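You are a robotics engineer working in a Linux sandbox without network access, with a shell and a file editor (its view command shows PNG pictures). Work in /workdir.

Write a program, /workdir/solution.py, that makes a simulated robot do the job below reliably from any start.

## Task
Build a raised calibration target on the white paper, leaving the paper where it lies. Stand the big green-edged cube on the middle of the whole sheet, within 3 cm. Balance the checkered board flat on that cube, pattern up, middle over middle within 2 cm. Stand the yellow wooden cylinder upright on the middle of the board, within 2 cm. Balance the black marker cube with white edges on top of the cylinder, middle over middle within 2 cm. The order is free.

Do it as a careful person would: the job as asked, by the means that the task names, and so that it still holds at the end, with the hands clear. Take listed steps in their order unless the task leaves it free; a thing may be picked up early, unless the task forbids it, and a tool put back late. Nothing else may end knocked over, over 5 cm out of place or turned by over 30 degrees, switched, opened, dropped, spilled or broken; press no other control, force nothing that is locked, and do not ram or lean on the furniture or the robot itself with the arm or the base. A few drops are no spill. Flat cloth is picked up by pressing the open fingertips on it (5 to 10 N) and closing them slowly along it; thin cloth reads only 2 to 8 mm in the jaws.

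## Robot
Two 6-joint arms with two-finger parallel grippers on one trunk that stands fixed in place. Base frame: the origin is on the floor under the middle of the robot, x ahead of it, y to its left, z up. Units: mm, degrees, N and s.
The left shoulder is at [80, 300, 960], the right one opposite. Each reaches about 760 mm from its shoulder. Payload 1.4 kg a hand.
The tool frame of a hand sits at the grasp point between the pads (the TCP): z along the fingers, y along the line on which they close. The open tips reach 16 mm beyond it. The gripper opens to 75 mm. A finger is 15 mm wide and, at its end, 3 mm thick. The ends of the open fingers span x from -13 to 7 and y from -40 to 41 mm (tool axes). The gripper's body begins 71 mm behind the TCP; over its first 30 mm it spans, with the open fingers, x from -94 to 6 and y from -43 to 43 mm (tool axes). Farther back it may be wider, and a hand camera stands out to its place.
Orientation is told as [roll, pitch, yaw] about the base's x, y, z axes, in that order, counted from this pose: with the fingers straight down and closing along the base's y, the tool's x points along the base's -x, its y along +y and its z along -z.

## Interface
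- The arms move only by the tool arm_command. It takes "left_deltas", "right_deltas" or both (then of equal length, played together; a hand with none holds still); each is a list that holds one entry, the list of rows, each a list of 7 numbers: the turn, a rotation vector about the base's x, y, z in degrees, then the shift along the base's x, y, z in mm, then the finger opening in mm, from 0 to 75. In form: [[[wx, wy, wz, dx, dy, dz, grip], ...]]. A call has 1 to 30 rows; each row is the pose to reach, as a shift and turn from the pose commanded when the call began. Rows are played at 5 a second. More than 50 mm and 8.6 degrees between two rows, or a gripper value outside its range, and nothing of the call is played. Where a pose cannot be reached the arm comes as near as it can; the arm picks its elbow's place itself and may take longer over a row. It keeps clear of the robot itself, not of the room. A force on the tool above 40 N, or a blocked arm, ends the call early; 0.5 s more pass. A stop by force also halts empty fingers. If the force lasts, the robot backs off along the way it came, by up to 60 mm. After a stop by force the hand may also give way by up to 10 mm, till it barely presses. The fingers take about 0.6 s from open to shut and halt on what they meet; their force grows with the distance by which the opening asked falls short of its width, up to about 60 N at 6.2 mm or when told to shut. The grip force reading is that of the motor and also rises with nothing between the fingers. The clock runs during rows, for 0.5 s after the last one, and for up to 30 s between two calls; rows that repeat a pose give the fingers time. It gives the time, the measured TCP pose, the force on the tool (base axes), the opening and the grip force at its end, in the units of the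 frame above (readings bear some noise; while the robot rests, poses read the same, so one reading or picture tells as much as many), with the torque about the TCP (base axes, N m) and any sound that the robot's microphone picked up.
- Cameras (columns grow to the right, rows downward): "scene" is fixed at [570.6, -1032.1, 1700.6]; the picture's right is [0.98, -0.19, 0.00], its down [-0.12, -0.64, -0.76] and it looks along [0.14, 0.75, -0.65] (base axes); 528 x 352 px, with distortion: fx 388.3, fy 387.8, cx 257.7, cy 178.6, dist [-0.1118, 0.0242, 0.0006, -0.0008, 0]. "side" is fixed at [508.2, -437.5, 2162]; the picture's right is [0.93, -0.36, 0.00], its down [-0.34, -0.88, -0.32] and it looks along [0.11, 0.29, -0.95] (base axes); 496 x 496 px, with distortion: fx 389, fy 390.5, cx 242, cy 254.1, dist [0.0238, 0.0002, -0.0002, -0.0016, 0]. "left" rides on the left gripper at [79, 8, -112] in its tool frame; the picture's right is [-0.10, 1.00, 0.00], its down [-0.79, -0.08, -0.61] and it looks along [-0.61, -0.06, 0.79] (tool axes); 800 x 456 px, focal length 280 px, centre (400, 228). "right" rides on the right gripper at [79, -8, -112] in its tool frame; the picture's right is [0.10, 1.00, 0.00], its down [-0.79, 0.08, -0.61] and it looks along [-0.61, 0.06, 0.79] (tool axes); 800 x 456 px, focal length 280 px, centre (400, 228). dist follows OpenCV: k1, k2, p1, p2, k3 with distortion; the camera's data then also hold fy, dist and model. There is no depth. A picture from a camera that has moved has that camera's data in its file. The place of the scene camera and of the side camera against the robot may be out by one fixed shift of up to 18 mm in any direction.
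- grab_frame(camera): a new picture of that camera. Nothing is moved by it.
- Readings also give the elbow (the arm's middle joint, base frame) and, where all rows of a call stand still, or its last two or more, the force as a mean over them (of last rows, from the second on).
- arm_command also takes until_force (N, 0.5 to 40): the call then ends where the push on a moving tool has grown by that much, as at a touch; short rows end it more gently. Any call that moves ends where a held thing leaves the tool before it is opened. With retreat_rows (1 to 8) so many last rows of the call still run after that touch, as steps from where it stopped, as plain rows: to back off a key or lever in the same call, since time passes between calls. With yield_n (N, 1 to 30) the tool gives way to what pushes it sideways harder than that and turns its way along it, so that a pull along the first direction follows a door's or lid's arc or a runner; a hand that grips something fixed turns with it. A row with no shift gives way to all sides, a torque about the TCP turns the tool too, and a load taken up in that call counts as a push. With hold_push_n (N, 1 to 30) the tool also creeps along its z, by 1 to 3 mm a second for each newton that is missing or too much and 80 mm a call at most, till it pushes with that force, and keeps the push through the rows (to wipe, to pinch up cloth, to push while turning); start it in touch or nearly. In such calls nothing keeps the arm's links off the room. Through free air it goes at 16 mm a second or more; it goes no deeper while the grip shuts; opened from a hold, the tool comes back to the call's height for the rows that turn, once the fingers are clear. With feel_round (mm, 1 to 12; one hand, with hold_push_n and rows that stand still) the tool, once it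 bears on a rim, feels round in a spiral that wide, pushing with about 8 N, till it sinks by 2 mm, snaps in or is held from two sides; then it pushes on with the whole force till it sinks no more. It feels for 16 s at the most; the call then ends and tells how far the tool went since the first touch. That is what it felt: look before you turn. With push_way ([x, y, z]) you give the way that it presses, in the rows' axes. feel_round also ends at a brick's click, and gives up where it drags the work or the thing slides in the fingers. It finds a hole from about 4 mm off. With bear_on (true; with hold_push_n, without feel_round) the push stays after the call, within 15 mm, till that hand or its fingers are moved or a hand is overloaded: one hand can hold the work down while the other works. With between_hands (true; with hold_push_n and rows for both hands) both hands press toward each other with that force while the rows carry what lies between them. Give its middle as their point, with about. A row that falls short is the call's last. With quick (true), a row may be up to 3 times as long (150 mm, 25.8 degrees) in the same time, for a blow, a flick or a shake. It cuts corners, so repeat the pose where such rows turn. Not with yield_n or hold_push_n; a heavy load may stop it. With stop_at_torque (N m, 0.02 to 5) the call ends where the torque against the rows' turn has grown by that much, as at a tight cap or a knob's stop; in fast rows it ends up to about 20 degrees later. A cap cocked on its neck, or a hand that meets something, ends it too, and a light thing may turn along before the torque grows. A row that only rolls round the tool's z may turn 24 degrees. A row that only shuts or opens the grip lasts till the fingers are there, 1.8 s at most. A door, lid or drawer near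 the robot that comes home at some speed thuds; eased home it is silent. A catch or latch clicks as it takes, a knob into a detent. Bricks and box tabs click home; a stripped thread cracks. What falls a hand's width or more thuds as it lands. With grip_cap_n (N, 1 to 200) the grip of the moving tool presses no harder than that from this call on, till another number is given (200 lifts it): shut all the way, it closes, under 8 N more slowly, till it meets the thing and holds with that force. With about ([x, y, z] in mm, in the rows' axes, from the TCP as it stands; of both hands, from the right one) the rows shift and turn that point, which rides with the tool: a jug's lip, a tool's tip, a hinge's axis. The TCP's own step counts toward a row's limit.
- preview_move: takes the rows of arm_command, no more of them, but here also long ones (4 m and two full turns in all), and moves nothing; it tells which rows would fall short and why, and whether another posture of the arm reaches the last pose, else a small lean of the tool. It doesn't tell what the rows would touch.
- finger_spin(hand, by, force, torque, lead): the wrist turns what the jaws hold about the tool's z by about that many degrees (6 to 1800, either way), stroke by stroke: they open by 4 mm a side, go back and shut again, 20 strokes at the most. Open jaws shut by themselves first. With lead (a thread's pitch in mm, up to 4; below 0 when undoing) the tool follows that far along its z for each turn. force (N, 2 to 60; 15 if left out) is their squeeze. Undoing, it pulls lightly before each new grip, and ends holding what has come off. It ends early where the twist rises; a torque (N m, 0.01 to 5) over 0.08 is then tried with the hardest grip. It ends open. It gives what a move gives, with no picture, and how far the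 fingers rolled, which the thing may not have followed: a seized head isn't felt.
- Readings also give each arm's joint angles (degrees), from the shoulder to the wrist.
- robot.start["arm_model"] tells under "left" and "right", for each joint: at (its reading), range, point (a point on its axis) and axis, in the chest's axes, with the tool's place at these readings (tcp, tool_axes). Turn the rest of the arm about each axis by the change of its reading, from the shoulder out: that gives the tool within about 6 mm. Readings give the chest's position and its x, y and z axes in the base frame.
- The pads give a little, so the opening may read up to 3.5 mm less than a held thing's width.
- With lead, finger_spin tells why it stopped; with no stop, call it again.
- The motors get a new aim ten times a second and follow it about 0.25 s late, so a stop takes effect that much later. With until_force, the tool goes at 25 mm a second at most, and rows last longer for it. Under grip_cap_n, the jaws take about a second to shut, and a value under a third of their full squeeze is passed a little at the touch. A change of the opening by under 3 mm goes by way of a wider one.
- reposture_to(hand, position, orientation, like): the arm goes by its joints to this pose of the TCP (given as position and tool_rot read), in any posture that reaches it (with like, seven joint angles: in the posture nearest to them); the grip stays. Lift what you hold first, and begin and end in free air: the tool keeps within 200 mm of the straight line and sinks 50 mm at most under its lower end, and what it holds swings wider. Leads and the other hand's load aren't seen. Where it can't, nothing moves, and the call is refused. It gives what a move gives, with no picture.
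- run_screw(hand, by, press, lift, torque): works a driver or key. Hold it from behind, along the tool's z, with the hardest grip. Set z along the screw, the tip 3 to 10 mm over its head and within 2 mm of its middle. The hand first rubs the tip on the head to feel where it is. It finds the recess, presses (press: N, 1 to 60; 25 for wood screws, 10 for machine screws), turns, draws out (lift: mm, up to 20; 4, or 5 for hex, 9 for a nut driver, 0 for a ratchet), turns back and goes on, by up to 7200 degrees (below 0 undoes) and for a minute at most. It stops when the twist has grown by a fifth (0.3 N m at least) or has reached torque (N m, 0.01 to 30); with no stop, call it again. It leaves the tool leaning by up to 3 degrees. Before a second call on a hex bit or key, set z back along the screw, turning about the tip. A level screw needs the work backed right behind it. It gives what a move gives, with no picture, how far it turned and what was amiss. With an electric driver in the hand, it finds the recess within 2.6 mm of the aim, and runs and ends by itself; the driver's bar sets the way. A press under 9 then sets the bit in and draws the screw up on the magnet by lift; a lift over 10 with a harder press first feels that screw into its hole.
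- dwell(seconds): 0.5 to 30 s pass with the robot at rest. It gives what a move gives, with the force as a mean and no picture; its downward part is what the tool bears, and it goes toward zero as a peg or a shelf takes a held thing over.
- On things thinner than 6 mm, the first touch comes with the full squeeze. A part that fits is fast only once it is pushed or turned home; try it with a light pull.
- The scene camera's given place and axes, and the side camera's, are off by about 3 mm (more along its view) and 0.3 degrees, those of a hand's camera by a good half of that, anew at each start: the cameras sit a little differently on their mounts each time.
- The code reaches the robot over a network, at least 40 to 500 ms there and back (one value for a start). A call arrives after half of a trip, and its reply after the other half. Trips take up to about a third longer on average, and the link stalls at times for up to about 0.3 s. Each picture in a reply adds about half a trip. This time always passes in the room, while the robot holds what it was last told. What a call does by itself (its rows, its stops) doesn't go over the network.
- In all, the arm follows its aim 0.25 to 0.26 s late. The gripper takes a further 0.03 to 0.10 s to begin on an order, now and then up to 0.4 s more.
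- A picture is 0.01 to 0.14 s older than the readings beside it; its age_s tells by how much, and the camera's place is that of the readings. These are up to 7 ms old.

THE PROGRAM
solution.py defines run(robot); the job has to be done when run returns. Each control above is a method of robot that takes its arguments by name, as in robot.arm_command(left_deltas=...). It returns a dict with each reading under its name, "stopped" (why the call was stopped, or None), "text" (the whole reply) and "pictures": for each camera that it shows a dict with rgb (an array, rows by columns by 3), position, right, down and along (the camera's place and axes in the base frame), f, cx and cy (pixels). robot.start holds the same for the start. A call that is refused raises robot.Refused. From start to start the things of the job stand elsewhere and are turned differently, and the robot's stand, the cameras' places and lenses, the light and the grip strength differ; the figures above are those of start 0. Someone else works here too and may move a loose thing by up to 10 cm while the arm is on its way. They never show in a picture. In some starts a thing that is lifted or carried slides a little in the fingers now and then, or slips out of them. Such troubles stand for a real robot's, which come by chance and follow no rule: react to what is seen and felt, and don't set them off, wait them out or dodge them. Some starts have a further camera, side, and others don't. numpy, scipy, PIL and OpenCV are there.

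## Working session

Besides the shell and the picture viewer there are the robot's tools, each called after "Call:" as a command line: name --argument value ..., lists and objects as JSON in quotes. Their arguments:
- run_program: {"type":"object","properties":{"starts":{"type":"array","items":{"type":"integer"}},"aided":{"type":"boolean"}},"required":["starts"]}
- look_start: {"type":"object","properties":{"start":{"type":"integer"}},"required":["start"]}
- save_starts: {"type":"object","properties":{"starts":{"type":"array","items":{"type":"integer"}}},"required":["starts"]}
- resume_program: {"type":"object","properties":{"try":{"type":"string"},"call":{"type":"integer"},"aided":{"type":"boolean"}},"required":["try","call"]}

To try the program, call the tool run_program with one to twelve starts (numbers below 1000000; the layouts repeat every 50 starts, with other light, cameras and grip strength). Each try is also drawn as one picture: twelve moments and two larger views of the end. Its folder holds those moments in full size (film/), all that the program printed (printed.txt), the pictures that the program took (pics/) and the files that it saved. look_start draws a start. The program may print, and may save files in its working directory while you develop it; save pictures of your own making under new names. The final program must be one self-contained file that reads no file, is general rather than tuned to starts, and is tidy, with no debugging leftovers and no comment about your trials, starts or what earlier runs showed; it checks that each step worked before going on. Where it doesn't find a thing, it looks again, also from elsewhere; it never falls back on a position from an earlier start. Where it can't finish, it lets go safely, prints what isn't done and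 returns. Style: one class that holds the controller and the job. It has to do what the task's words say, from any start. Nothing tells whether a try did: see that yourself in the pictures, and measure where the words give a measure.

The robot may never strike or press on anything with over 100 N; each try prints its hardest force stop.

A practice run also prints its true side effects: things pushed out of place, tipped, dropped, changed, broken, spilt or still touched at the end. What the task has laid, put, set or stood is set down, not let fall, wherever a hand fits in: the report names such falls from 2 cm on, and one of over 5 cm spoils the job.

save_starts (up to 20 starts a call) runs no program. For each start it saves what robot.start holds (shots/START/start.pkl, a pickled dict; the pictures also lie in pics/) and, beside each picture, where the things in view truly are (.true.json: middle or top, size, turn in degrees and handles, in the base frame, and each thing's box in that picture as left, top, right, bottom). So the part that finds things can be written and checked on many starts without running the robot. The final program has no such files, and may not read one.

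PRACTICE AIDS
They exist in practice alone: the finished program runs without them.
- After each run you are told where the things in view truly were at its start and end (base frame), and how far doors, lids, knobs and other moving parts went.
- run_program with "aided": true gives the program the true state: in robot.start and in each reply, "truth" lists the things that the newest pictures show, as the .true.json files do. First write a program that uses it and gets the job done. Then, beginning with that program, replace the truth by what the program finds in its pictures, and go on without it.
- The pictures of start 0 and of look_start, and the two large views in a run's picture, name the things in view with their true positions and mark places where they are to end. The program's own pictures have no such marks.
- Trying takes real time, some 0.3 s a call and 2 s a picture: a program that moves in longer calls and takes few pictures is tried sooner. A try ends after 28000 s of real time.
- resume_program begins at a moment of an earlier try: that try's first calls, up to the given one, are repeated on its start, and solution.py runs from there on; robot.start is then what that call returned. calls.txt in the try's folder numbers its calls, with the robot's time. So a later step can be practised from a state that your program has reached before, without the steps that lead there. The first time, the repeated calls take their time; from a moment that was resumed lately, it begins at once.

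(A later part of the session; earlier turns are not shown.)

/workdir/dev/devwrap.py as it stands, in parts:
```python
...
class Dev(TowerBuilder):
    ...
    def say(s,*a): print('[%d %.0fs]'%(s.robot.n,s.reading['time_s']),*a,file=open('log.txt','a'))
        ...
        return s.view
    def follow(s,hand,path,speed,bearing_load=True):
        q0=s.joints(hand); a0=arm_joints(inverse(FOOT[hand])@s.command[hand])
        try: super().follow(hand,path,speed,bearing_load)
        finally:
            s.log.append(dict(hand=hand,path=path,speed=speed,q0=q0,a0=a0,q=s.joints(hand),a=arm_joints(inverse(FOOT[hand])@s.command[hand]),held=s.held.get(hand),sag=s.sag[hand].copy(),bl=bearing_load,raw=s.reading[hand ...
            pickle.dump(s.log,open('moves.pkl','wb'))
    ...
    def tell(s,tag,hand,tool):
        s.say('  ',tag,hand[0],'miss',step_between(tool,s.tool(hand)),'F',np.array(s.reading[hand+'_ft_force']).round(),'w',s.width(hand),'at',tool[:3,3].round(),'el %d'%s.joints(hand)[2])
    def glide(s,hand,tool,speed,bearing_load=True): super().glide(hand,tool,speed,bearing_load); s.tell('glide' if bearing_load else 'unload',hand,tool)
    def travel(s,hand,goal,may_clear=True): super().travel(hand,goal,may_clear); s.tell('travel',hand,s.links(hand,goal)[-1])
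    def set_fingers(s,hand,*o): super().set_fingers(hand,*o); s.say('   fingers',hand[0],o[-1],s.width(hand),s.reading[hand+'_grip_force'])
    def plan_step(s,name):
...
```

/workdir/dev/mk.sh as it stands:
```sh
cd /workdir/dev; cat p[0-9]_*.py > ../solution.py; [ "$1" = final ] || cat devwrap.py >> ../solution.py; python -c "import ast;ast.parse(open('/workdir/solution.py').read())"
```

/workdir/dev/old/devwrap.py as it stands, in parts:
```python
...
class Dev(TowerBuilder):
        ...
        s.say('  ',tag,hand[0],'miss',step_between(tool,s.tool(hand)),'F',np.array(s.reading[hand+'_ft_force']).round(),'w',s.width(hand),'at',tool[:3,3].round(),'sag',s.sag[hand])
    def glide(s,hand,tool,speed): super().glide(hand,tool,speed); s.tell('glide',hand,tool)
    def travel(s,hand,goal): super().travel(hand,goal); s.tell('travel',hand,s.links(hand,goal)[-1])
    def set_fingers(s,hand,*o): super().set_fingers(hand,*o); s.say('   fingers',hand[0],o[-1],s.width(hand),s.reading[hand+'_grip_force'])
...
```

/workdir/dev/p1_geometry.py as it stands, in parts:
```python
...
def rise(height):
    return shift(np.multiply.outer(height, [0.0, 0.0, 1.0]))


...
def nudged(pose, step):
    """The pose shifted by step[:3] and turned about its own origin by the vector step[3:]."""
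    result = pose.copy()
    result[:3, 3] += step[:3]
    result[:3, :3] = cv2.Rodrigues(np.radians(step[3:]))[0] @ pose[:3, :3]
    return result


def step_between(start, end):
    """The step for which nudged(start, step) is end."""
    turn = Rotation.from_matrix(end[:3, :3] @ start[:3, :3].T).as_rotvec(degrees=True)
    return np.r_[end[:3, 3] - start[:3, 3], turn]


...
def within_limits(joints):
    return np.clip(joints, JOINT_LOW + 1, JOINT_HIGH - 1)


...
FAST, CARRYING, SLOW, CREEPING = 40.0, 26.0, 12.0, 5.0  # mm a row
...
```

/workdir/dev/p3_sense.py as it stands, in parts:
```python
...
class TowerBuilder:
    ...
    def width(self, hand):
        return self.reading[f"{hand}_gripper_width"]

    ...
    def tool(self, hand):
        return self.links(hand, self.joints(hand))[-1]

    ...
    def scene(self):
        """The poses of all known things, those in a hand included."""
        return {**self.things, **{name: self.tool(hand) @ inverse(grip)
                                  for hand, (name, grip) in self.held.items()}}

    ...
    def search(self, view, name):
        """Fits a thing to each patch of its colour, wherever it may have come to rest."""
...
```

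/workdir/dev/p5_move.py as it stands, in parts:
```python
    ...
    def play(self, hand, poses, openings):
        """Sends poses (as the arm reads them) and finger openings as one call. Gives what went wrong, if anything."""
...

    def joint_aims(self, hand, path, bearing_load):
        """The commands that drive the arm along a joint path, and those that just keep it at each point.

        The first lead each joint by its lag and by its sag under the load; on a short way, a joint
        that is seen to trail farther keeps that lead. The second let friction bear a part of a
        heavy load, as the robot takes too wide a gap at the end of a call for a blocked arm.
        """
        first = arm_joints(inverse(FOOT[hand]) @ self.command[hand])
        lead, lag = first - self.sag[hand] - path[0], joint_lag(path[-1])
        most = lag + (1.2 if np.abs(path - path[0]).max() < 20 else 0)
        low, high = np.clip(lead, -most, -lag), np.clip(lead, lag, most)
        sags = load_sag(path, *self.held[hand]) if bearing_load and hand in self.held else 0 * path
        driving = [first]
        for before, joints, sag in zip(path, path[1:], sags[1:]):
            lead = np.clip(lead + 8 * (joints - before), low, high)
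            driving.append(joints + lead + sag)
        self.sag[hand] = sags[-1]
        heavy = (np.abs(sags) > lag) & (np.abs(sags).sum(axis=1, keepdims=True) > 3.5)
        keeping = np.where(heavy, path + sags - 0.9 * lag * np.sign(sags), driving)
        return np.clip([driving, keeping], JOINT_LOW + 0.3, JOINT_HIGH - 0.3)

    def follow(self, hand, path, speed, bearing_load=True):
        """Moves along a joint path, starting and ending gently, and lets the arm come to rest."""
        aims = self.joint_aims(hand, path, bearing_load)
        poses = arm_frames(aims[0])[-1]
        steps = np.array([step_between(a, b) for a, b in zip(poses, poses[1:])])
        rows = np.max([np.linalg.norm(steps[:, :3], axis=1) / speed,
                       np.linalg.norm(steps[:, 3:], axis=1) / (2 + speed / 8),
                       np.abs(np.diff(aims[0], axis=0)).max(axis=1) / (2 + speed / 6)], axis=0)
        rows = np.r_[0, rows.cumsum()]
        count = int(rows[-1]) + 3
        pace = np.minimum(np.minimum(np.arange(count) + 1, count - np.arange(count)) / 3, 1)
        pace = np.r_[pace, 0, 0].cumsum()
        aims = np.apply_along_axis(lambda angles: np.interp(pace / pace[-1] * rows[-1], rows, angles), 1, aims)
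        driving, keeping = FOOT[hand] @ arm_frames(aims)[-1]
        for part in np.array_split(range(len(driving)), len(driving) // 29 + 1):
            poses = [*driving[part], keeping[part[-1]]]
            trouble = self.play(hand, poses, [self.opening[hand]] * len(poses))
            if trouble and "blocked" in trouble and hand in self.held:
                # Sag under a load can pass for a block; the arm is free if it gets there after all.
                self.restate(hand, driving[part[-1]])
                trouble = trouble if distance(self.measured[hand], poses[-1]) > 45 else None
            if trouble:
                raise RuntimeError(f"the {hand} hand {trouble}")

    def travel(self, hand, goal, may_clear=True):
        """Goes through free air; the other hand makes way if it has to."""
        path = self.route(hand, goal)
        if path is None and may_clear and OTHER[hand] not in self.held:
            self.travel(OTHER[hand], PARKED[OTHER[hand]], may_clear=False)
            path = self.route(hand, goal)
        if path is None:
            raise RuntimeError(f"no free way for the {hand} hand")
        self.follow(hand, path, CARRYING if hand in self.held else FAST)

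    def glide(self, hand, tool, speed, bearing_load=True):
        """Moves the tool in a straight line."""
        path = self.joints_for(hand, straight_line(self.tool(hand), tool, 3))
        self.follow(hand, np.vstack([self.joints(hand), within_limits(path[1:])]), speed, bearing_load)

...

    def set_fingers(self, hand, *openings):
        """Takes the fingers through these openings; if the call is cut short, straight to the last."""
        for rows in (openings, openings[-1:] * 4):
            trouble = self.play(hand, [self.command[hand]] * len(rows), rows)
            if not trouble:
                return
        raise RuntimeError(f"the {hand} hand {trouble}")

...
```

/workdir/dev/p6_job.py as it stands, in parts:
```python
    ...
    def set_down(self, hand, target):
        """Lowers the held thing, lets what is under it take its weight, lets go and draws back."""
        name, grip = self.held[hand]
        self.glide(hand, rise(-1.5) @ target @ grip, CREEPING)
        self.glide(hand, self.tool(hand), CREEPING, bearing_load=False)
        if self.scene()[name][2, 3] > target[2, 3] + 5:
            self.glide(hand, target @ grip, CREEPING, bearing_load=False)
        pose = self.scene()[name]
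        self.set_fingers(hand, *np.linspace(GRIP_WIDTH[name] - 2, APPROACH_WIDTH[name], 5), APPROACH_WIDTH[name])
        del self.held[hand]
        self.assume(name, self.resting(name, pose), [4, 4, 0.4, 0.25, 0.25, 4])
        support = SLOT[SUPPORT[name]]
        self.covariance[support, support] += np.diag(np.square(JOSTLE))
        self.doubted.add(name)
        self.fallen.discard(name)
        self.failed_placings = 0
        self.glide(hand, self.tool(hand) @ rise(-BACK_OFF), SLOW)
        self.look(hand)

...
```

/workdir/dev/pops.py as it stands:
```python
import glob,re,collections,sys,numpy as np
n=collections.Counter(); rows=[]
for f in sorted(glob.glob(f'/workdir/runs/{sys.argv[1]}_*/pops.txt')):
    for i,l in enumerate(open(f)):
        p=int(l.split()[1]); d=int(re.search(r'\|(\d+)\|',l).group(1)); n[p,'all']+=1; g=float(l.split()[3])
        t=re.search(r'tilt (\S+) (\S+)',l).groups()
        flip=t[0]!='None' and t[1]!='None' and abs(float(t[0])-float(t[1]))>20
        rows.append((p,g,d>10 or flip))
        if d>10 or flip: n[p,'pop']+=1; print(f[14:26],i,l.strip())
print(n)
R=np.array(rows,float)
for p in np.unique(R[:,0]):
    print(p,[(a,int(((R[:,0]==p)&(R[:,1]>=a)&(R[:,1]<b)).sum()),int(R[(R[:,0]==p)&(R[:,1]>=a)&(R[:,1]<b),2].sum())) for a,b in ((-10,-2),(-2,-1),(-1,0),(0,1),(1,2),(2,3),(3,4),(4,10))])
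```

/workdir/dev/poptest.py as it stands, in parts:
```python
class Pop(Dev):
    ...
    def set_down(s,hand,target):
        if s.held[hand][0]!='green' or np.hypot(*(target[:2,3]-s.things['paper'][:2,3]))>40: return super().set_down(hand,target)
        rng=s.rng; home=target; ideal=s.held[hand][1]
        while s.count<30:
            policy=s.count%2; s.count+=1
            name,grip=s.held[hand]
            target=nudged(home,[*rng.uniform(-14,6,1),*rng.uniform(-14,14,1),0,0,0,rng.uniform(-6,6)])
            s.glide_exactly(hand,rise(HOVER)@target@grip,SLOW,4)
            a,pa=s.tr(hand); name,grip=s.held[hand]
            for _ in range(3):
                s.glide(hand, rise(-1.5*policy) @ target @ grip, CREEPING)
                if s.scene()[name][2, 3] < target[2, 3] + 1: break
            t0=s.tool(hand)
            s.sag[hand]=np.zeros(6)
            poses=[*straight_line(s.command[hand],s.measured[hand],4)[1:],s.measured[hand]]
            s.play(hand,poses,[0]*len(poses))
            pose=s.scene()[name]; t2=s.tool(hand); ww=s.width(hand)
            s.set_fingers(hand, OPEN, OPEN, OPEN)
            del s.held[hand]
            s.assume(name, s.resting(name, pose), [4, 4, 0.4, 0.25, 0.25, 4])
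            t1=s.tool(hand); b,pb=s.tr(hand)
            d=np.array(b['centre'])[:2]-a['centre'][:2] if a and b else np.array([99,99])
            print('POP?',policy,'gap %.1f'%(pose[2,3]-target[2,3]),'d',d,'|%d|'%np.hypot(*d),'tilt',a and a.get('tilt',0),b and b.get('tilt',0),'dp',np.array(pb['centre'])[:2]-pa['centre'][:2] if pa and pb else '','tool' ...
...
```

Call:
run_program --starts '[350,351,352,353,354,355,356,358,359,361,362,363]' --aided true

```text
start 350: the program ran to its end; ended at 646 s after 352 calls; force stops 1, the hardest at 40 N; side effects: none; picture: runs/040_start350/film.png
truly, at the start (base frame, mm): test cube middle [418.0, 218.0, 890.0], turned 4.0 degrees; workbench top top [764.0, -30.0, 860.0], turned -90.0 degrees; calibration board middle [426.0, -257.0, 869.0], turned -90.0 degrees; wooden cylinder middle [550.0, -310.0, 895.0], turned -117.0 degrees; marker cube middle [437.0, -31.0, 885.0], turned -5.0 degrees; test cube middle [673.0, -350.0, 880.0], turned -90.0 degrees; paper sheet middle [630.0, 20.0, 860.0], its own corners [[527.0, 163.0, 860.0], [517.0, -116.0, 861.0], [733.0, -123.0, 860.0], [743.0, 156.0, 861.0]], 100% lying open
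truly, at the end (base frame, mm): test cube middle [621.0, 11.0, 890.0], turned 72.0 degrees; workbench top top [764.0, -30.0, 860.0], turned -90.0 degrees; calibration board middle [426.0, -257.0, 869.0], turned -90.0 degrees; wooden cylinder middle [550.0, -310.0, 895.0], turned -117.0 degrees; marker cube middle [437.0, -31.0, 885.0], turned -5.0 degrees; test cube middle [673.0, -350.0, 880.0], turned -90.0 degrees
offsets [12.4  inf  inf  inf]

start 351: the program ran to its end; ended at 773 s after 395 calls; force stops 0; side effects: none; picture: runs/040_start351/film.png
truly, at the start (base frame, mm): test cube middle [600.0, 204.0, 890.0], turned 48.0 degrees; workbench top top [764.0, -80.0, 860.0], turned -90.0 degrees; calibration board middle [481.0, -282.0, 869.0], turned -90.0 degrees; wooden cylinder middle [666.0, -239.0, 895.0], turned 23.0 degrees; marker cube middle [413.0, 80.0, 885.0], turned -168.0 degrees; test cube middle [664.0, -400.0, 880.0], turned -90.0 degrees; paper sheet middle [630.0, -30.0, 860.0], its own corners [[527.0, 113.0, 860.0], [517.0, -166.0, 861.0], [733.0, -173.0, 860.0], [743.0, 106.0, 861.0]], 100% lying open
truly, at the end (base frame, mm): test cube middle [643.0, -17.0, 890.0], turned 13.0 degrees; workbench top top [764.0, -80.0, 860.0], turned -90.0 degrees; calibration board middle [481.0, -282.0, 869.0], turned -90.0 degrees; wooden cylinder middle [666.0, -239.0, 895.0], turned 23.0 degrees; marker cube middle [413.0, 80.0, 885.0], turned -168.0 degrees; test cube middle [664.0, -400.0, 880.0], turned -90.0 degrees
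offsets [8.4 inf inf inf]

start 352: the program ran to its end; ended at 655 s after 371 calls; force stops 0; side effects: none; picture: runs/040_start352/film.png
truly, at the start (base frame, mm): test cube middle [483.0, 290.0, 890.0], turned 101.0 degrees; workbench top top [764.0, -30.0, 860.0], turned -90.0 degrees; calibration board middle [481.0, -319.0, 869.0], turned -90.0 degrees; wooden cylinder middle [653.0, -178.0, 895.0], turned 151.0 degrees; marker cube middle [479.0, 11.0, 885.0], turned -169.0 degrees; test cube middle [667.0, -350.0, 880.0], turned -90.0 degrees; paper sheet middle [630.0, 20.0, 860.0], its own corners [[527.0, 163.0, 860.0], [517.0, -116.0, 861.0], [733.0, -123.0, 860.0], [743.0, 156.0, 861.0]], 100% lying open
truly, at the end (base frame, mm): test cube middle [642.0, 20.0, 890.0], turned 27.0 degrees; workbench top top [764.0, -30.0, 860.0], turned -90.0 degrees; calibration board middle [481.0, -319.0, 869.0], turned -90.0 degrees; wooden cylinder middle [653.0, -178.0, 895.0], turned 151.0 degrees; marker cube middle [479.0, 11.0, 885.0], turned -169.0 degrees; test cube middle [667.0, -350.0, 880.0], turned -90.0 degrees
offsets [4.9 inf inf inf]

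start 353: the program ran to its end; ended at 605 s after 344 calls; force stops 1, the hardest at 40 N; side effects: none; picture: runs/040_start353/film.png
truly, at the start (base frame, mm): test cube middle [530.0, 232.0, 890.0], turned -151.0 degrees; workbench top top [764.0, -30.0, 860.0], turned -90.0 degrees; calibration board middle [494.0, -307.0, 869.0], turned -90.0 degrees; wooden cylinder middle [593.0, -169.0, 895.0], turned 71.0 degrees; marker cube middle [446.0, -8.0, 885.0], turned -11.0 degrees; test cube middle [658.0, -350.0, 880.0], turned -90.0 degrees; paper sheet middle [630.0, 20.0, 860.0], its own corners [[527.0, 163.0, 860.0], [517.0, -116.0, 861.0], [733.0, -123.0, 860.0], [743.0, 156.0, 861.0]], 100% lying open
truly, at the end (base frame, mm): test cube middle [622.0, 23.0, 890.0], turned -104.0 degrees; workbench top top [764.0, -30.0, 860.0], turned -90.0 degrees; calibration board middle [494.0, -307.0, 869.0], turned -90.0 degrees; wooden cylinder middle [593.0, -169.0, 895.0], turned 71.0 degrees; marker cube middle [446.0, -8.0, 885.0], turned -11.0 degrees; test cube middle [658.0, -350.0, 880.0], turned -90.0 degrees
offsets [25. inf inf inf]

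start 354: the program ran to its end; ended at 811 s after 427 calls; force stops 0; side effects: none; picture: runs/040_start354/film.png
truly, at the start (base frame, mm): test cube middle [530.0, 264.0, 890.0], turned -136.0 degrees; workbench top top [764.0, -30.0, 860.0], turned -90.0 degrees; calibration board middle [440.0, -312.0, 869.0], turned -90.0 degrees; wooden cylinder middle [629.0, -268.0, 895.0], turned 130.0 degrees; marker cube middle [480.0, -4.0, 885.0], turned 137.0 degrees; test cube middle [661.0, -350.0, 880.0], turned -90.0 degrees; paper sheet middle [630.0, 20.0, 860.0], its own corners [[527.0, 163.0, 860.0], [517.0, -116.0, 861.0], [733.0, -123.0, 860.0], [743.0, 156.0, 861.0]], 100% lying open
truly, at the end (base frame, mm): test cube middle [639.0, 15.0, 890.0], turned -93.0 degrees; workbench top top [764.0, -30.0, 860.0], turned -90.0 degrees; calibration board middle [440.0, -312.0, 869.0], turned -90.0 degrees; wooden cylinder middle [629.0, -268.0, 895.0], turned 130.0 degrees; marker cube middle [473.0, 93.0, 885.0], turned 180.0 degrees; test cube middle [661.0, -350.0, 880.0], turned -90.0 degrees
offsets [7.8 inf inf inf]

start 355: the program ran to its end; ended at 503 s after 268 calls; force stops 0; side effects: green cube was dropped, not set down; test cube was let fall 7 cm into its place; picture: runs/040_start355/film.png
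truly, at the start (base frame, mm): test cube middle [500.0, 190.0, 890.0], turned 19.0 degrees; workbench top top [714.0, -80.0, 860.0], turned -90.0 degrees; calibration board middle [387.0, -173.0, 869.0], turned -90.0 degrees; wooden cylinder middle [757.0, -225.0, 895.0], turned 161.0 degrees; marker cube middle [398.0, 104.0, 885.0], turned 91.0 degrees; test cube middle [664.0, -425.0, 880.0], turned -90.0 degrees; paper sheet middle [580.0, -30.0, 860.0], its own corners [[477.0, 113.0, 860.0], [467.0, -166.0, 861.0], [683.0, -173.0, 860.0], [693.0, 106.0, 861.0]], 100% lying open
truly, at the end (base frame, mm): test cube middle [886.0, -131.0, 890.0], turned 3.0 degrees; workbench top top [714.0, -80.0, 860.0], turned -90.0 degrees; calibration board middle [387.0, -173.0, 869.0], turned -90.0 degrees; wooden cylinder middle [757.0, -225.0, 895.0], turned 161.0 degrees; marker cube middle [398.0, 104.0, 885.0], turned 91.0 degrees; test cube middle [664.0, -425.0, 880.0], turned -90.0 degrees
Setback: no way to take the green cube.
Setback: no way to take the green cube.
Setback: no way to take the green cube.
Setback: no way to take the green cube.
Setback: no way to take the green cube.
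Setback: no way to take the green cube.
Setback: no way to take the green cube.
Setback: no way to take the green cube.
Setback: no way to take the green cube.
Setback: no way to take the green cube.
Setback: no way to take the green cube.
Setback: no way to take the green cube.
Setback: no way to take the green cube.
Setback: no way to take the green cube.
Setback: no way to take the green cube.
offsets [inf inf inf inf]

start 356: the program ran to its end; ended at 722 s after 398 calls; force stops 0; side effects: none; picture: runs/040_start356/film.png
truly, at the start (base frame, mm): test cube middle [528.0, 220.0, 890.0], turned -108.0 degrees; workbench top top [764.0, -80.0, 860.0], turned -90.0 degrees; calibration board middle [444.0, -370.0, 869.0], turned -90.0 degrees; wooden cylinder middle [561.0, -341.0, 895.0], turned -126.0 degrees; marker cube middle [414.0, 159.0, 885.0], turned -23.0 degrees; test cube middle [670.0, -400.0, 880.0], turned -90.0 degrees; paper sheet middle [630.0, -30.0, 860.0], its own corners [[527.0, 113.0, 860.0], [517.0, -166.0, 861.0], [733.0, -173.0, 860.0], [743.0, 106.0, 861.0]], 100% lying open
truly, at the end (base frame, mm): test cube middle [638.0, -40.0, 890.0], turned -160.0 degrees; workbench top top [764.0, -80.0, 860.0], turned -90.0 degrees; calibration board middle [444.0, -370.0, 869.0], turned -90.0 degrees; wooden cylinder middle [561.0, -341.0, 895.0], turned -126.0 degrees; marker cube middle [414.0, 159.0, 885.0], turned -23.0 degrees; test cube middle [670.0, -400.0, 880.0], turned -90.0 degrees
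offsets [8.4 inf inf inf]

start 358: the program ran to its end; ended at 841 s after 388 calls; force stops 0; side effects: none; picture: runs/040_start358/film.png
truly, at the start (base frame, mm): test cube middle [537.0, 206.0, 890.0], turned 47.0 degrees; workbench top top [764.0, -30.0, 860.0], turned -90.0 degrees; calibration board middle [488.0, -312.0, 869.0], turned -90.0 degrees; wooden cylinder middle [717.0, -167.0, 895.0], turned 101.0 degrees; marker cube middle [447.0, 18.0, 885.0], turned 40.0 degrees; test cube middle [684.0, -350.0, 880.0], turned -90.0 degrees; paper sheet middle [630.0, 20.0, 860.0], its own corners [[527.0, 163.0, 860.0], [517.0, -116.0, 861.0], [733.0, -123.0, 860.0], [743.0, 156.0, 861.0]], 100% lying open
truly, at the end (base frame, mm): test cube middle [639.0, 18.0, 890.0], turned -121.0 degrees; workbench top top [764.0, -30.0, 860.0], turned -90.0 degrees; calibration board middle [488.0, -312.0, 869.0], turned -90.0 degrees; wooden cylinder middle [717.0, -167.0, 895.0], turned 101.0 degrees; marker cube middle [471.0, -92.0, 885.0], turned -1.0 degrees; test cube middle [684.0, -350.0, 880.0], turned -90.0 degrees
offsets [2.2 inf inf inf]

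start 359: the program ran to its end; ended at 726 s after 346 calls; force stops 0; side effects: none; picture: runs/040_start359/film.png
truly, at the start (base frame, mm): test cube middle [585.0, 303.0, 890.0], turned 84.0 degrees; workbench top top [764.0, -30.0, 860.0], turned -90.0 degrees; calibration board middle [420.0, -353.0, 869.0], turned -90.0 degrees; wooden cylinder middle [549.0, -250.0, 895.0], turned 114.0 degrees; marker cube middle [403.0, -25.0, 885.0], turned -78.0 degrees; paper sheet middle [630.0, 20.0, 860.0], its own corners [[527.0, 163.0, 860.0], [517.0, -116.0, 861.0], [733.0, -123.0, 860.0], [743.0, 156.0, 861.0]], 100% lying open; test cube middle [667.0, -350.0, 880.0], turned -90.0 degrees
truly, at the end (base frame, mm): test cube middle [621.0, 26.0, 890.0], turned 31.0 degrees; workbench top top [764.0, -30.0, 860.0], turned -90.0 degrees; calibration board middle [420.0, -353.0, 869.0], turned -90.0 degrees; wooden cylinder middle [549.0, -250.0, 895.0], turned 114.0 degrees; marker cube middle [403.0, -25.0, 885.0], turned -78.0 degrees; test cube middle [667.0, -350.0, 880.0], turned -90.0 degrees
offsets [15.6  inf  inf  inf]

start 361: the program ran to its end; ended at 706 s after 342 calls; force stops 1, the hardest at 40 N; side effects: none; picture: runs/040_start361/film.png
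truly, at the start (base frame, mm): test cube middle [597.0, 205.0, 890.0], turned -65.0 degrees; workbench top top [764.0, -30.0, 860.0], turned -90.0 degrees; calibration board middle [614.0, -288.0, 869.0], turned -90.0 degrees; wooden cylinder middle [657.0, -149.0, 895.0], turned -86.0 degrees; marker cube middle [436.0, 105.0, 885.0], turned 154.0 degrees; test cube middle [714.0, -373.0, 880.0], turned -90.0 degrees; paper sheet middle [630.0, 20.0, 860.0], its own corners [[527.0, 163.0, 860.0], [517.0, -116.0, 861.0], [733.0, -123.0, 860.0], [743.0, 156.0, 861.0]], 100% lying open
truly, at the end (base frame, mm): test cube middle [642.0, 2.0, 890.0], turned -13.0 degrees; workbench top top [764.0, -30.0, 860.0], turned -90.0 degrees; calibration board middle [614.0, -288.0, 869.0], turned -90.0 degrees; wooden cylinder middle [657.0, -149.0, 895.0], turned -86.0 degrees; marker cube middle [436.0, 105.0, 885.0], turned 154.0 degrees
Setback: the left hand stopped in row 3 (left hand): the force on the tool passed its limit at 40 N (the readings are from after the stop); the commanded pose is now the measured one.
offsets [14.7  inf  inf  inf]

start 362: the program ran to its end; ended at 685 s after 384 calls; force stops 0; side effects: none; picture: runs/040_start362/film.png
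truly, at the start (base frame, mm): test cube middle [455.0, 260.0, 890.0], turned -130.0 degrees; workbench top top [764.0, -30.0, 860.0], turned -90.0 degrees; calibration board middle [442.0, -366.0, 869.0], turned -90.0 degrees; wooden cylinder middle [685.0, -256.0, 895.0], turned 73.0 degrees; marker cube middle [476.0, -1.0, 885.0], turned 171.0 degrees; test cube middle [666.0, -350.0, 880.0], turned -90.0 degrees; paper sheet middle [630.0, 20.0, 860.0], its own corners [[527.0, 163.0, 860.0], [517.0, -116.0, 861.0], [733.0, -123.0, 860.0], [743.0, 156.0, 861.0]], 100% lying open
truly, at the end (base frame, mm): test cube middle [625.0, 28.0, 890.0], turned -111.0 degrees; workbench top top [764.0, -30.0, 860.0], turned -90.0 degrees; calibration board middle [442.0, -366.0, 869.0], turned -90.0 degrees; wooden cylinder middle [685.0, -256.0, 895.0], turned 73.0 degrees; marker cube middle [476.0, -1.0, 885.0], turned 171.0 degrees; test cube middle [666.0, -350.0, 880.0], turned -90.0 degrees
offsets [26. inf inf inf]

start 363: the program ran to its end; ended at 623 s after 359 calls; force stops 0; side effects: none; picture: runs/040_start363/film.png
truly, at the start (base frame, mm): test cube middle [410.0, 228.0, 890.0], turned -1.0 degrees; workbench top top [714.0, -80.0, 860.0], turned -90.0 degrees; calibration board middle [455.0, -342.0, 869.0], turned -90.0 degrees; wooden cylinder middle [613.0, -256.0, 895.0], turned 70.0 degrees; marker cube middle [426.0, 92.0, 885.0], turned 81.0 degrees; test cube middle [622.0, -400.0, 880.0], turned -90.0 degrees; paper sheet middle [580.0, -30.0, 860.0], its own corners [[477.0, 113.0, 860.0], [467.0, -166.0, 861.0], [683.0, -173.0, 860.0], [693.0, 106.0, 861.0]], 100% lying open
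truly, at the end (base frame, mm): test cube middle [588.0, -22.0, 890.0], turned 20.0 degrees; workbench top top [714.0, -80.0, 860.0], turned -90.0 degrees; calibration board middle [455.0, -342.0, 869.0], turned -90.0 degrees; wooden cylinder middle [613.0, -256.0, 895.0], turned 70.0 degrees; marker cube middle [426.0, 92.0, 885.0], turned 81.0 degrees; test cube middle [622.0, -400.0, 880.0], turned -90.0 degrees
offsets [11.8  inf  inf  inf]
```

```bash
cd /workdir/dev; python pops.py 040; for r in 350 353 361; do grep -B2 -A1 TROUBLE ../runs/040_start$r/log.txt | cut -c1-170; done
```

```text
040_start350 11 POP? 1 gap -0.1 d [ 61. -18.] |63| tilt 3 90 dp [0. 0.] tool [-0.4 -0.8  0.1] [ 0.5 -0.   0.4] 59.4
040_start351 11 POP? 1 gap -0.9 d [ 40. -25.] |47| tilt 0 180 dp [0. 0.] tool [-3.2 -0.1 -1.7] [ 2.3 -0.3  1.8] 59.5
040_start351 20 POP? 0 gap 0.3 d [-15.   0.] |15| tilt 180 180 dp [ 4. -2.] tool [-0.4  0.1  0. ] [0.1 0.3 0.2] 59.5
040_start352 24 POP? 0 gap 0.4 d [ 13. -15.] |19| tilt 0 90 dp [ 1. -2.] tool [ 1.1 -0.2  0.5] [-0.4  0.3 -0.5] 59.5
040_start353 1 POP? 1 gap -1.9 d [ 1. -1.] |1| tilt 0 90 dp [ 3. -1.] tool [ 0.8 -1.6  0.5] [-1.   0.3 -1. ] 59.6
040_start354 13 POP? 1 gap -0.3 d [ 13. -14.] |19| tilt 1 90 dp [ 2. -6.] tool [-0.9 -0.7  0.1] [-0.3 -0.  -0.1] 59.4
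040_start354 25 POP? 1 gap -0.8 d [18. 21.] |27| tilt 90 90 dp [-1.  0.] tool [-1.6  0.2 -0.3] [-0.1  0.3 -0. ] 59.7
040_start355 22 POP? 0 gap -0.9 d [ 295. -106.] |313| tilt 0 90 dp [0. 0.] tool [-1.   0.7 -1.3] [ 2.8 -2.6  5.5] 59.1
040_start356 1 POP? 1 gap -1.1 d [12.  1.] |12| tilt 0 180 dp [-1.  0.] tool [-0.8 -0.7 -0.8] [-0.   0.1  0.1] 59.5
040_start356 5 POP? 1 gap -2.0 d [ 28. -13.] |30| tilt 180 90 dp [ 1. -1.] tool [ 0.1 -1.1 -0.2] [-0.5  0.9 -0.1] 59.5
040_start356 28 POP? 0 gap 0.8 d [3. 5.] |5| tilt 90 180 dp [ 1. -1.] tool [-0.3 -0.9  0.2] [-1.1  0.5  0.6] 59.6
040_start358 22 POP? 0 gap -0.3 d [5. 1.] |5| tilt 0 90 dp [-2.  1.] tool [-1.  -0.1 -1.3] [-0.2  0.1 -0.1] 59.4
040_start359 1 POP? 1 gap 0.7 d [ 25. -12.] |27| tilt 1 90 dp [-1. -1.] tool [-0.6  1.3  0.8] [-0.4 -0.1 -1.1] 59.8
040_start359 20 POP? 0 gap -0.2 d [ 1. -5.] |5| tilt 90 180 dp [ 0. -1.] tool [ 0.4 -0.8  0.1] [-0.4  0.7 -0.6] 59.7
040_start361 23 POP? 1 gap -0.8 d [-2.  1.] |2| tilt 1 90 dp [0. 0.] tool [-0.   0.3 -0.4] [-0.2 -0.3 -0. ] 59.9
040_start362 2 POP? 0 gap -0.8 d [ 32. -38.] |49| tilt 0 90 dp [ 1. -1.] tool [-0.3 -0.6 -0.6] [-0.   0.3 -0.1] 59.6
040_start363 9 POP? 1 gap -0.7 d [  2. -14.] |14| tilt 0 0 dp [0. 1.] tool [ 0.6  0.3 -0.9] [ 0.1  0.1 -0.2] 59.4
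Counter({(0, 'all'): 177, (1, 'all'): 176, (1, 'pop'): 10, (0, 'pop'): 7})
0.0 [(-10, 7, 0), (-2, 41, 0), (-1, 79, 4), (0, 48, 3), (1, 2, 0), (2, 0, 0), (3, 0, 0), (4, 0, 0)]
1.0 [(-10, 2, 0), (-2, 32, 3), (-1, 78, 6), (0, 50, 1), (1, 14, 0), (2, 0, 0), (3, 0, 0), (4, 0, 0)]
[136 258s]    glide l miss [-1.7 -0.9 -1.2 -0.1  0.2 -0.2] F [-5.  3.  0.] w 74.4 at [633.  21. 894.] el 71
[138 260s] RESTATE left dt 0.9 moved [ 0.4  0.4  0.1  0.1 -0.1  0.3] dev [-0.4 -0.4 -0.1 -0.1  0.1 -0.3] None
[138 260s] TROUBLE stopped in row 4 (left hand): the force on the tool passed its limit at 40 N (the readings are from after the stop); the commanded pose is now the meas
[139 262s]    fingers l 0 59.4 60.2
[220 389s]    glide l miss [-1.   0.7 -1.1  0.4  0.2  0. ] F [-8.  4. -1.] w 74.9 at [623.  15. 896.] el 52
[222 392s] RESTATE left dt 0.9 moved [-0.3  0.2 -0.3  0.   0.1 -0. ] dev [ 0.3 -0.2  0.3 -0.  -0.1 -0. ] None
[222 392s] TROUBLE stopped in row 7 (left hand): the force on the tool passed its limit at 40 N (the readings are from after the stop); the commanded pose is now the meas
[223 393s]    fingers l 0 59.7 49.6
[295 606s]    fingers l 0 59.4 51.7
[297 608s] RESTATE left dt 1.0 moved [-0.3 -0.5 -0.4  0.   0.   0. ] dev [ 2.6 -0.7  2.7 -0.4 -0.7 -0. ] None
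[297 608s] TROUBLE stopped in row 3 (left hand): the force on the tool passed its limit at 40 N (the readings are from after the stop); the commanded pose is now the meas
[297 608s] Setback the left hand stopped in row 3 (left hand): the force on the tool passed its limit at 40 N (the readings are from after the stop); the commanded pose i
```

```bash
cd /workdir/dev; cat > c16.py <<'E'
import glob,re,numpy as np,sys
np.set_printoptions(precision=1,suppress=True,linewidth=200)
S={}
for f in sorted(glob.glob('/workdir/runs/0[23][0-9]_*/log.txt')):
    if f.split('/')[3][:3] not in('020','026','027','030'): continue
    L=open(f).read().split('\n')
    for i,l in enumerate(L):
        if ' unload ' in l and ' unload ' not in L[i-1] and 'miss' in L[i-1]:
            m=lambda s:np.array(re.search(r'miss \[(.*?)\]',s).group(1).split(),float)
            w=float(re.search(r' w (\S+)',l).group(1))
            n=min({'green':60,'board':18,'cyl':36,'marker':50}.items(),key=lambda x:abs(x[1]-w))[0]
            S.setdefault(n,[]).append(np.r_[m(L[i-1]),m(l),' unload ' in L[i+1]])
for n,a in S.items():
    a=np.array(a); print(n,len(a),'gap after glide pct',np.percentile(a[:,2]-1.5,[0,10,50,90,100]),'unload dz',np.percentile(a[:,8],[0,10,50,90,100]),'xy',np.percentile(np.hypot(a[:,6],a[:,7]),[50,90,100]),'rot',np.percentile(np.linalg.norm(a[:,9:12],axis=1),[50,90,100]),'second',a[:,12].sum())
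E
python c16.py
```

```text
green 49 gap after glide pct [-2.2 -1.3 -0.4  1.6  3.9] unload dz [-5.  -1.4 -0.6 -0.2  0.2] xy [0.7 2.4 2.9] rot [0.4 0.8 1.2] second 0.0
board 41 gap after glide pct [-3.1 -1.8 -0.9  0.3 21.1] unload dz [-2.9 -1.8 -1.2 -0.7 -0.3] xy [0.4 0.8 1.6] rot [0.2 0.5 0.6] second 1.0
cyl 52 gap after glide pct [-3.3 -2.1 -0.7  0.5  1.7] unload dz [-1.7 -0.6 -0.2  0.   0. ] xy [0.4 0.7 1.2] rot [0.3 0.5 0.7] second 0.0
marker 45 gap after glide pct [-1.5 -0.5  0.4  1.9  3.8] unload dz [-3.4 -1.6 -0.6 -0.2 -0.1] xy [0.5 1.1 1.4] rot [0.2 0.4 0.6] second 0.0
```

```bash
cd /workdir/dev; python - <<'E'
def sub(f,a,b,n=1):
    s=open(f).read(); assert s.count(a)==n,(f,a,s.count(a)); open(f,'w').write(s.replace(a,b))
sub('p5_move.py','def joint_aims(self, hand, path, bearing_load):','def joint_aims(self, hand, path):')
sub('p5_move.py','if bearing_load and hand in self.held else','if hand in self.held else')
sub('p5_move.py','def follow(self, hand, path, speed, bearing_load=True):','def follow(self, hand, path, speed):')
sub('p5_move.py','self.joint_aims(hand, path, bearing_load)','self.joint_aims(hand, path)')
sub('p5_move.py','def glide(self, hand, tool, speed, bearing_load=True):','def glide(self, hand, tool, speed):')
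sub('p5_move.py','within_limits(path[1:])]), speed, bearing_load)','within_limits(path[1:])]), speed)')
sub('p5_move.py','''    def set_fingers(self, hand, *openings):''','''    def relax(self, hand):
        """Takes the command back to where the hand is, so that it neither presses nor lifts."""
        self.sag[hand] = np.zeros(6)
        step = step_between(self.command[hand], self.measured[hand])
        poses = [nudged(self.command[hand], step * part) for part in (0.25, 0.5, 0.75, 1, 1)]
        self.play(hand, poses, [self.opening[hand]] * len(poses))

    def set_fingers(self, hand, *openings):''')
sub('p6_job.py','''        self.glide(hand, rise(-1.5) @ target @ grip, CREEPING)
        self.glide(hand, self.tool(hand), CREEPING, bearing_load=False)
        if self.scene()[name][2, 3] > target[2, 3] + 5:
            self.glide(hand, target @ grip, CREEPING, bearing_load=False)
''','''        for _ in range(3):
            self.glide(hand, rise(-1.5) @ target @ grip, CREEPING)
            if self.scene()[name][2, 3] < target[2, 3] + 1:
                break
        self.relax(hand)
''')
sub('devwrap.py','def follow(s,hand,path,speed,bearing_load=True):','def follow(s,hand,path,speed):')
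sub('devwrap.py','super().follow(hand,path,speed,bearing_load)','super().follow(hand,path,speed)')
sub('devwrap.py','bl=bearing_load,','')
sub('devwrap.py',"def glide(s,hand,tool,speed,bearing_load=True): super().glide(hand,tool,speed,bearing_load); s.tell('glide' if bearing_load else 'unload',hand,tool)","def glide(s,hand,tool,speed): super().glide(hand,tool,speed); s.tell('glide',hand,tool)\n    def relax(s,hand): t=s.tool(hand); super().relax(hand); s.tell('unload',hand,t)")
sub('devwrap.py',"def set_fingers(s,hand,*o): super().set_fingers(hand,*o); s.say('   fingers',hand[0],o[-1],s.width(hand),s.reading[hand+'_grip_force'])","def set_fingers(s,hand,*o): t=s.tool(hand); super().set_fingers(hand,*o); s.say('   fingers',hand[0],o[-1],s.width(hand),s.reading[hand+'_grip_force'],step_between(t,s.tool(hand)))")
E
grep -n bearing_load p*.py; sh mk.sh
```

```text
(no output)
```

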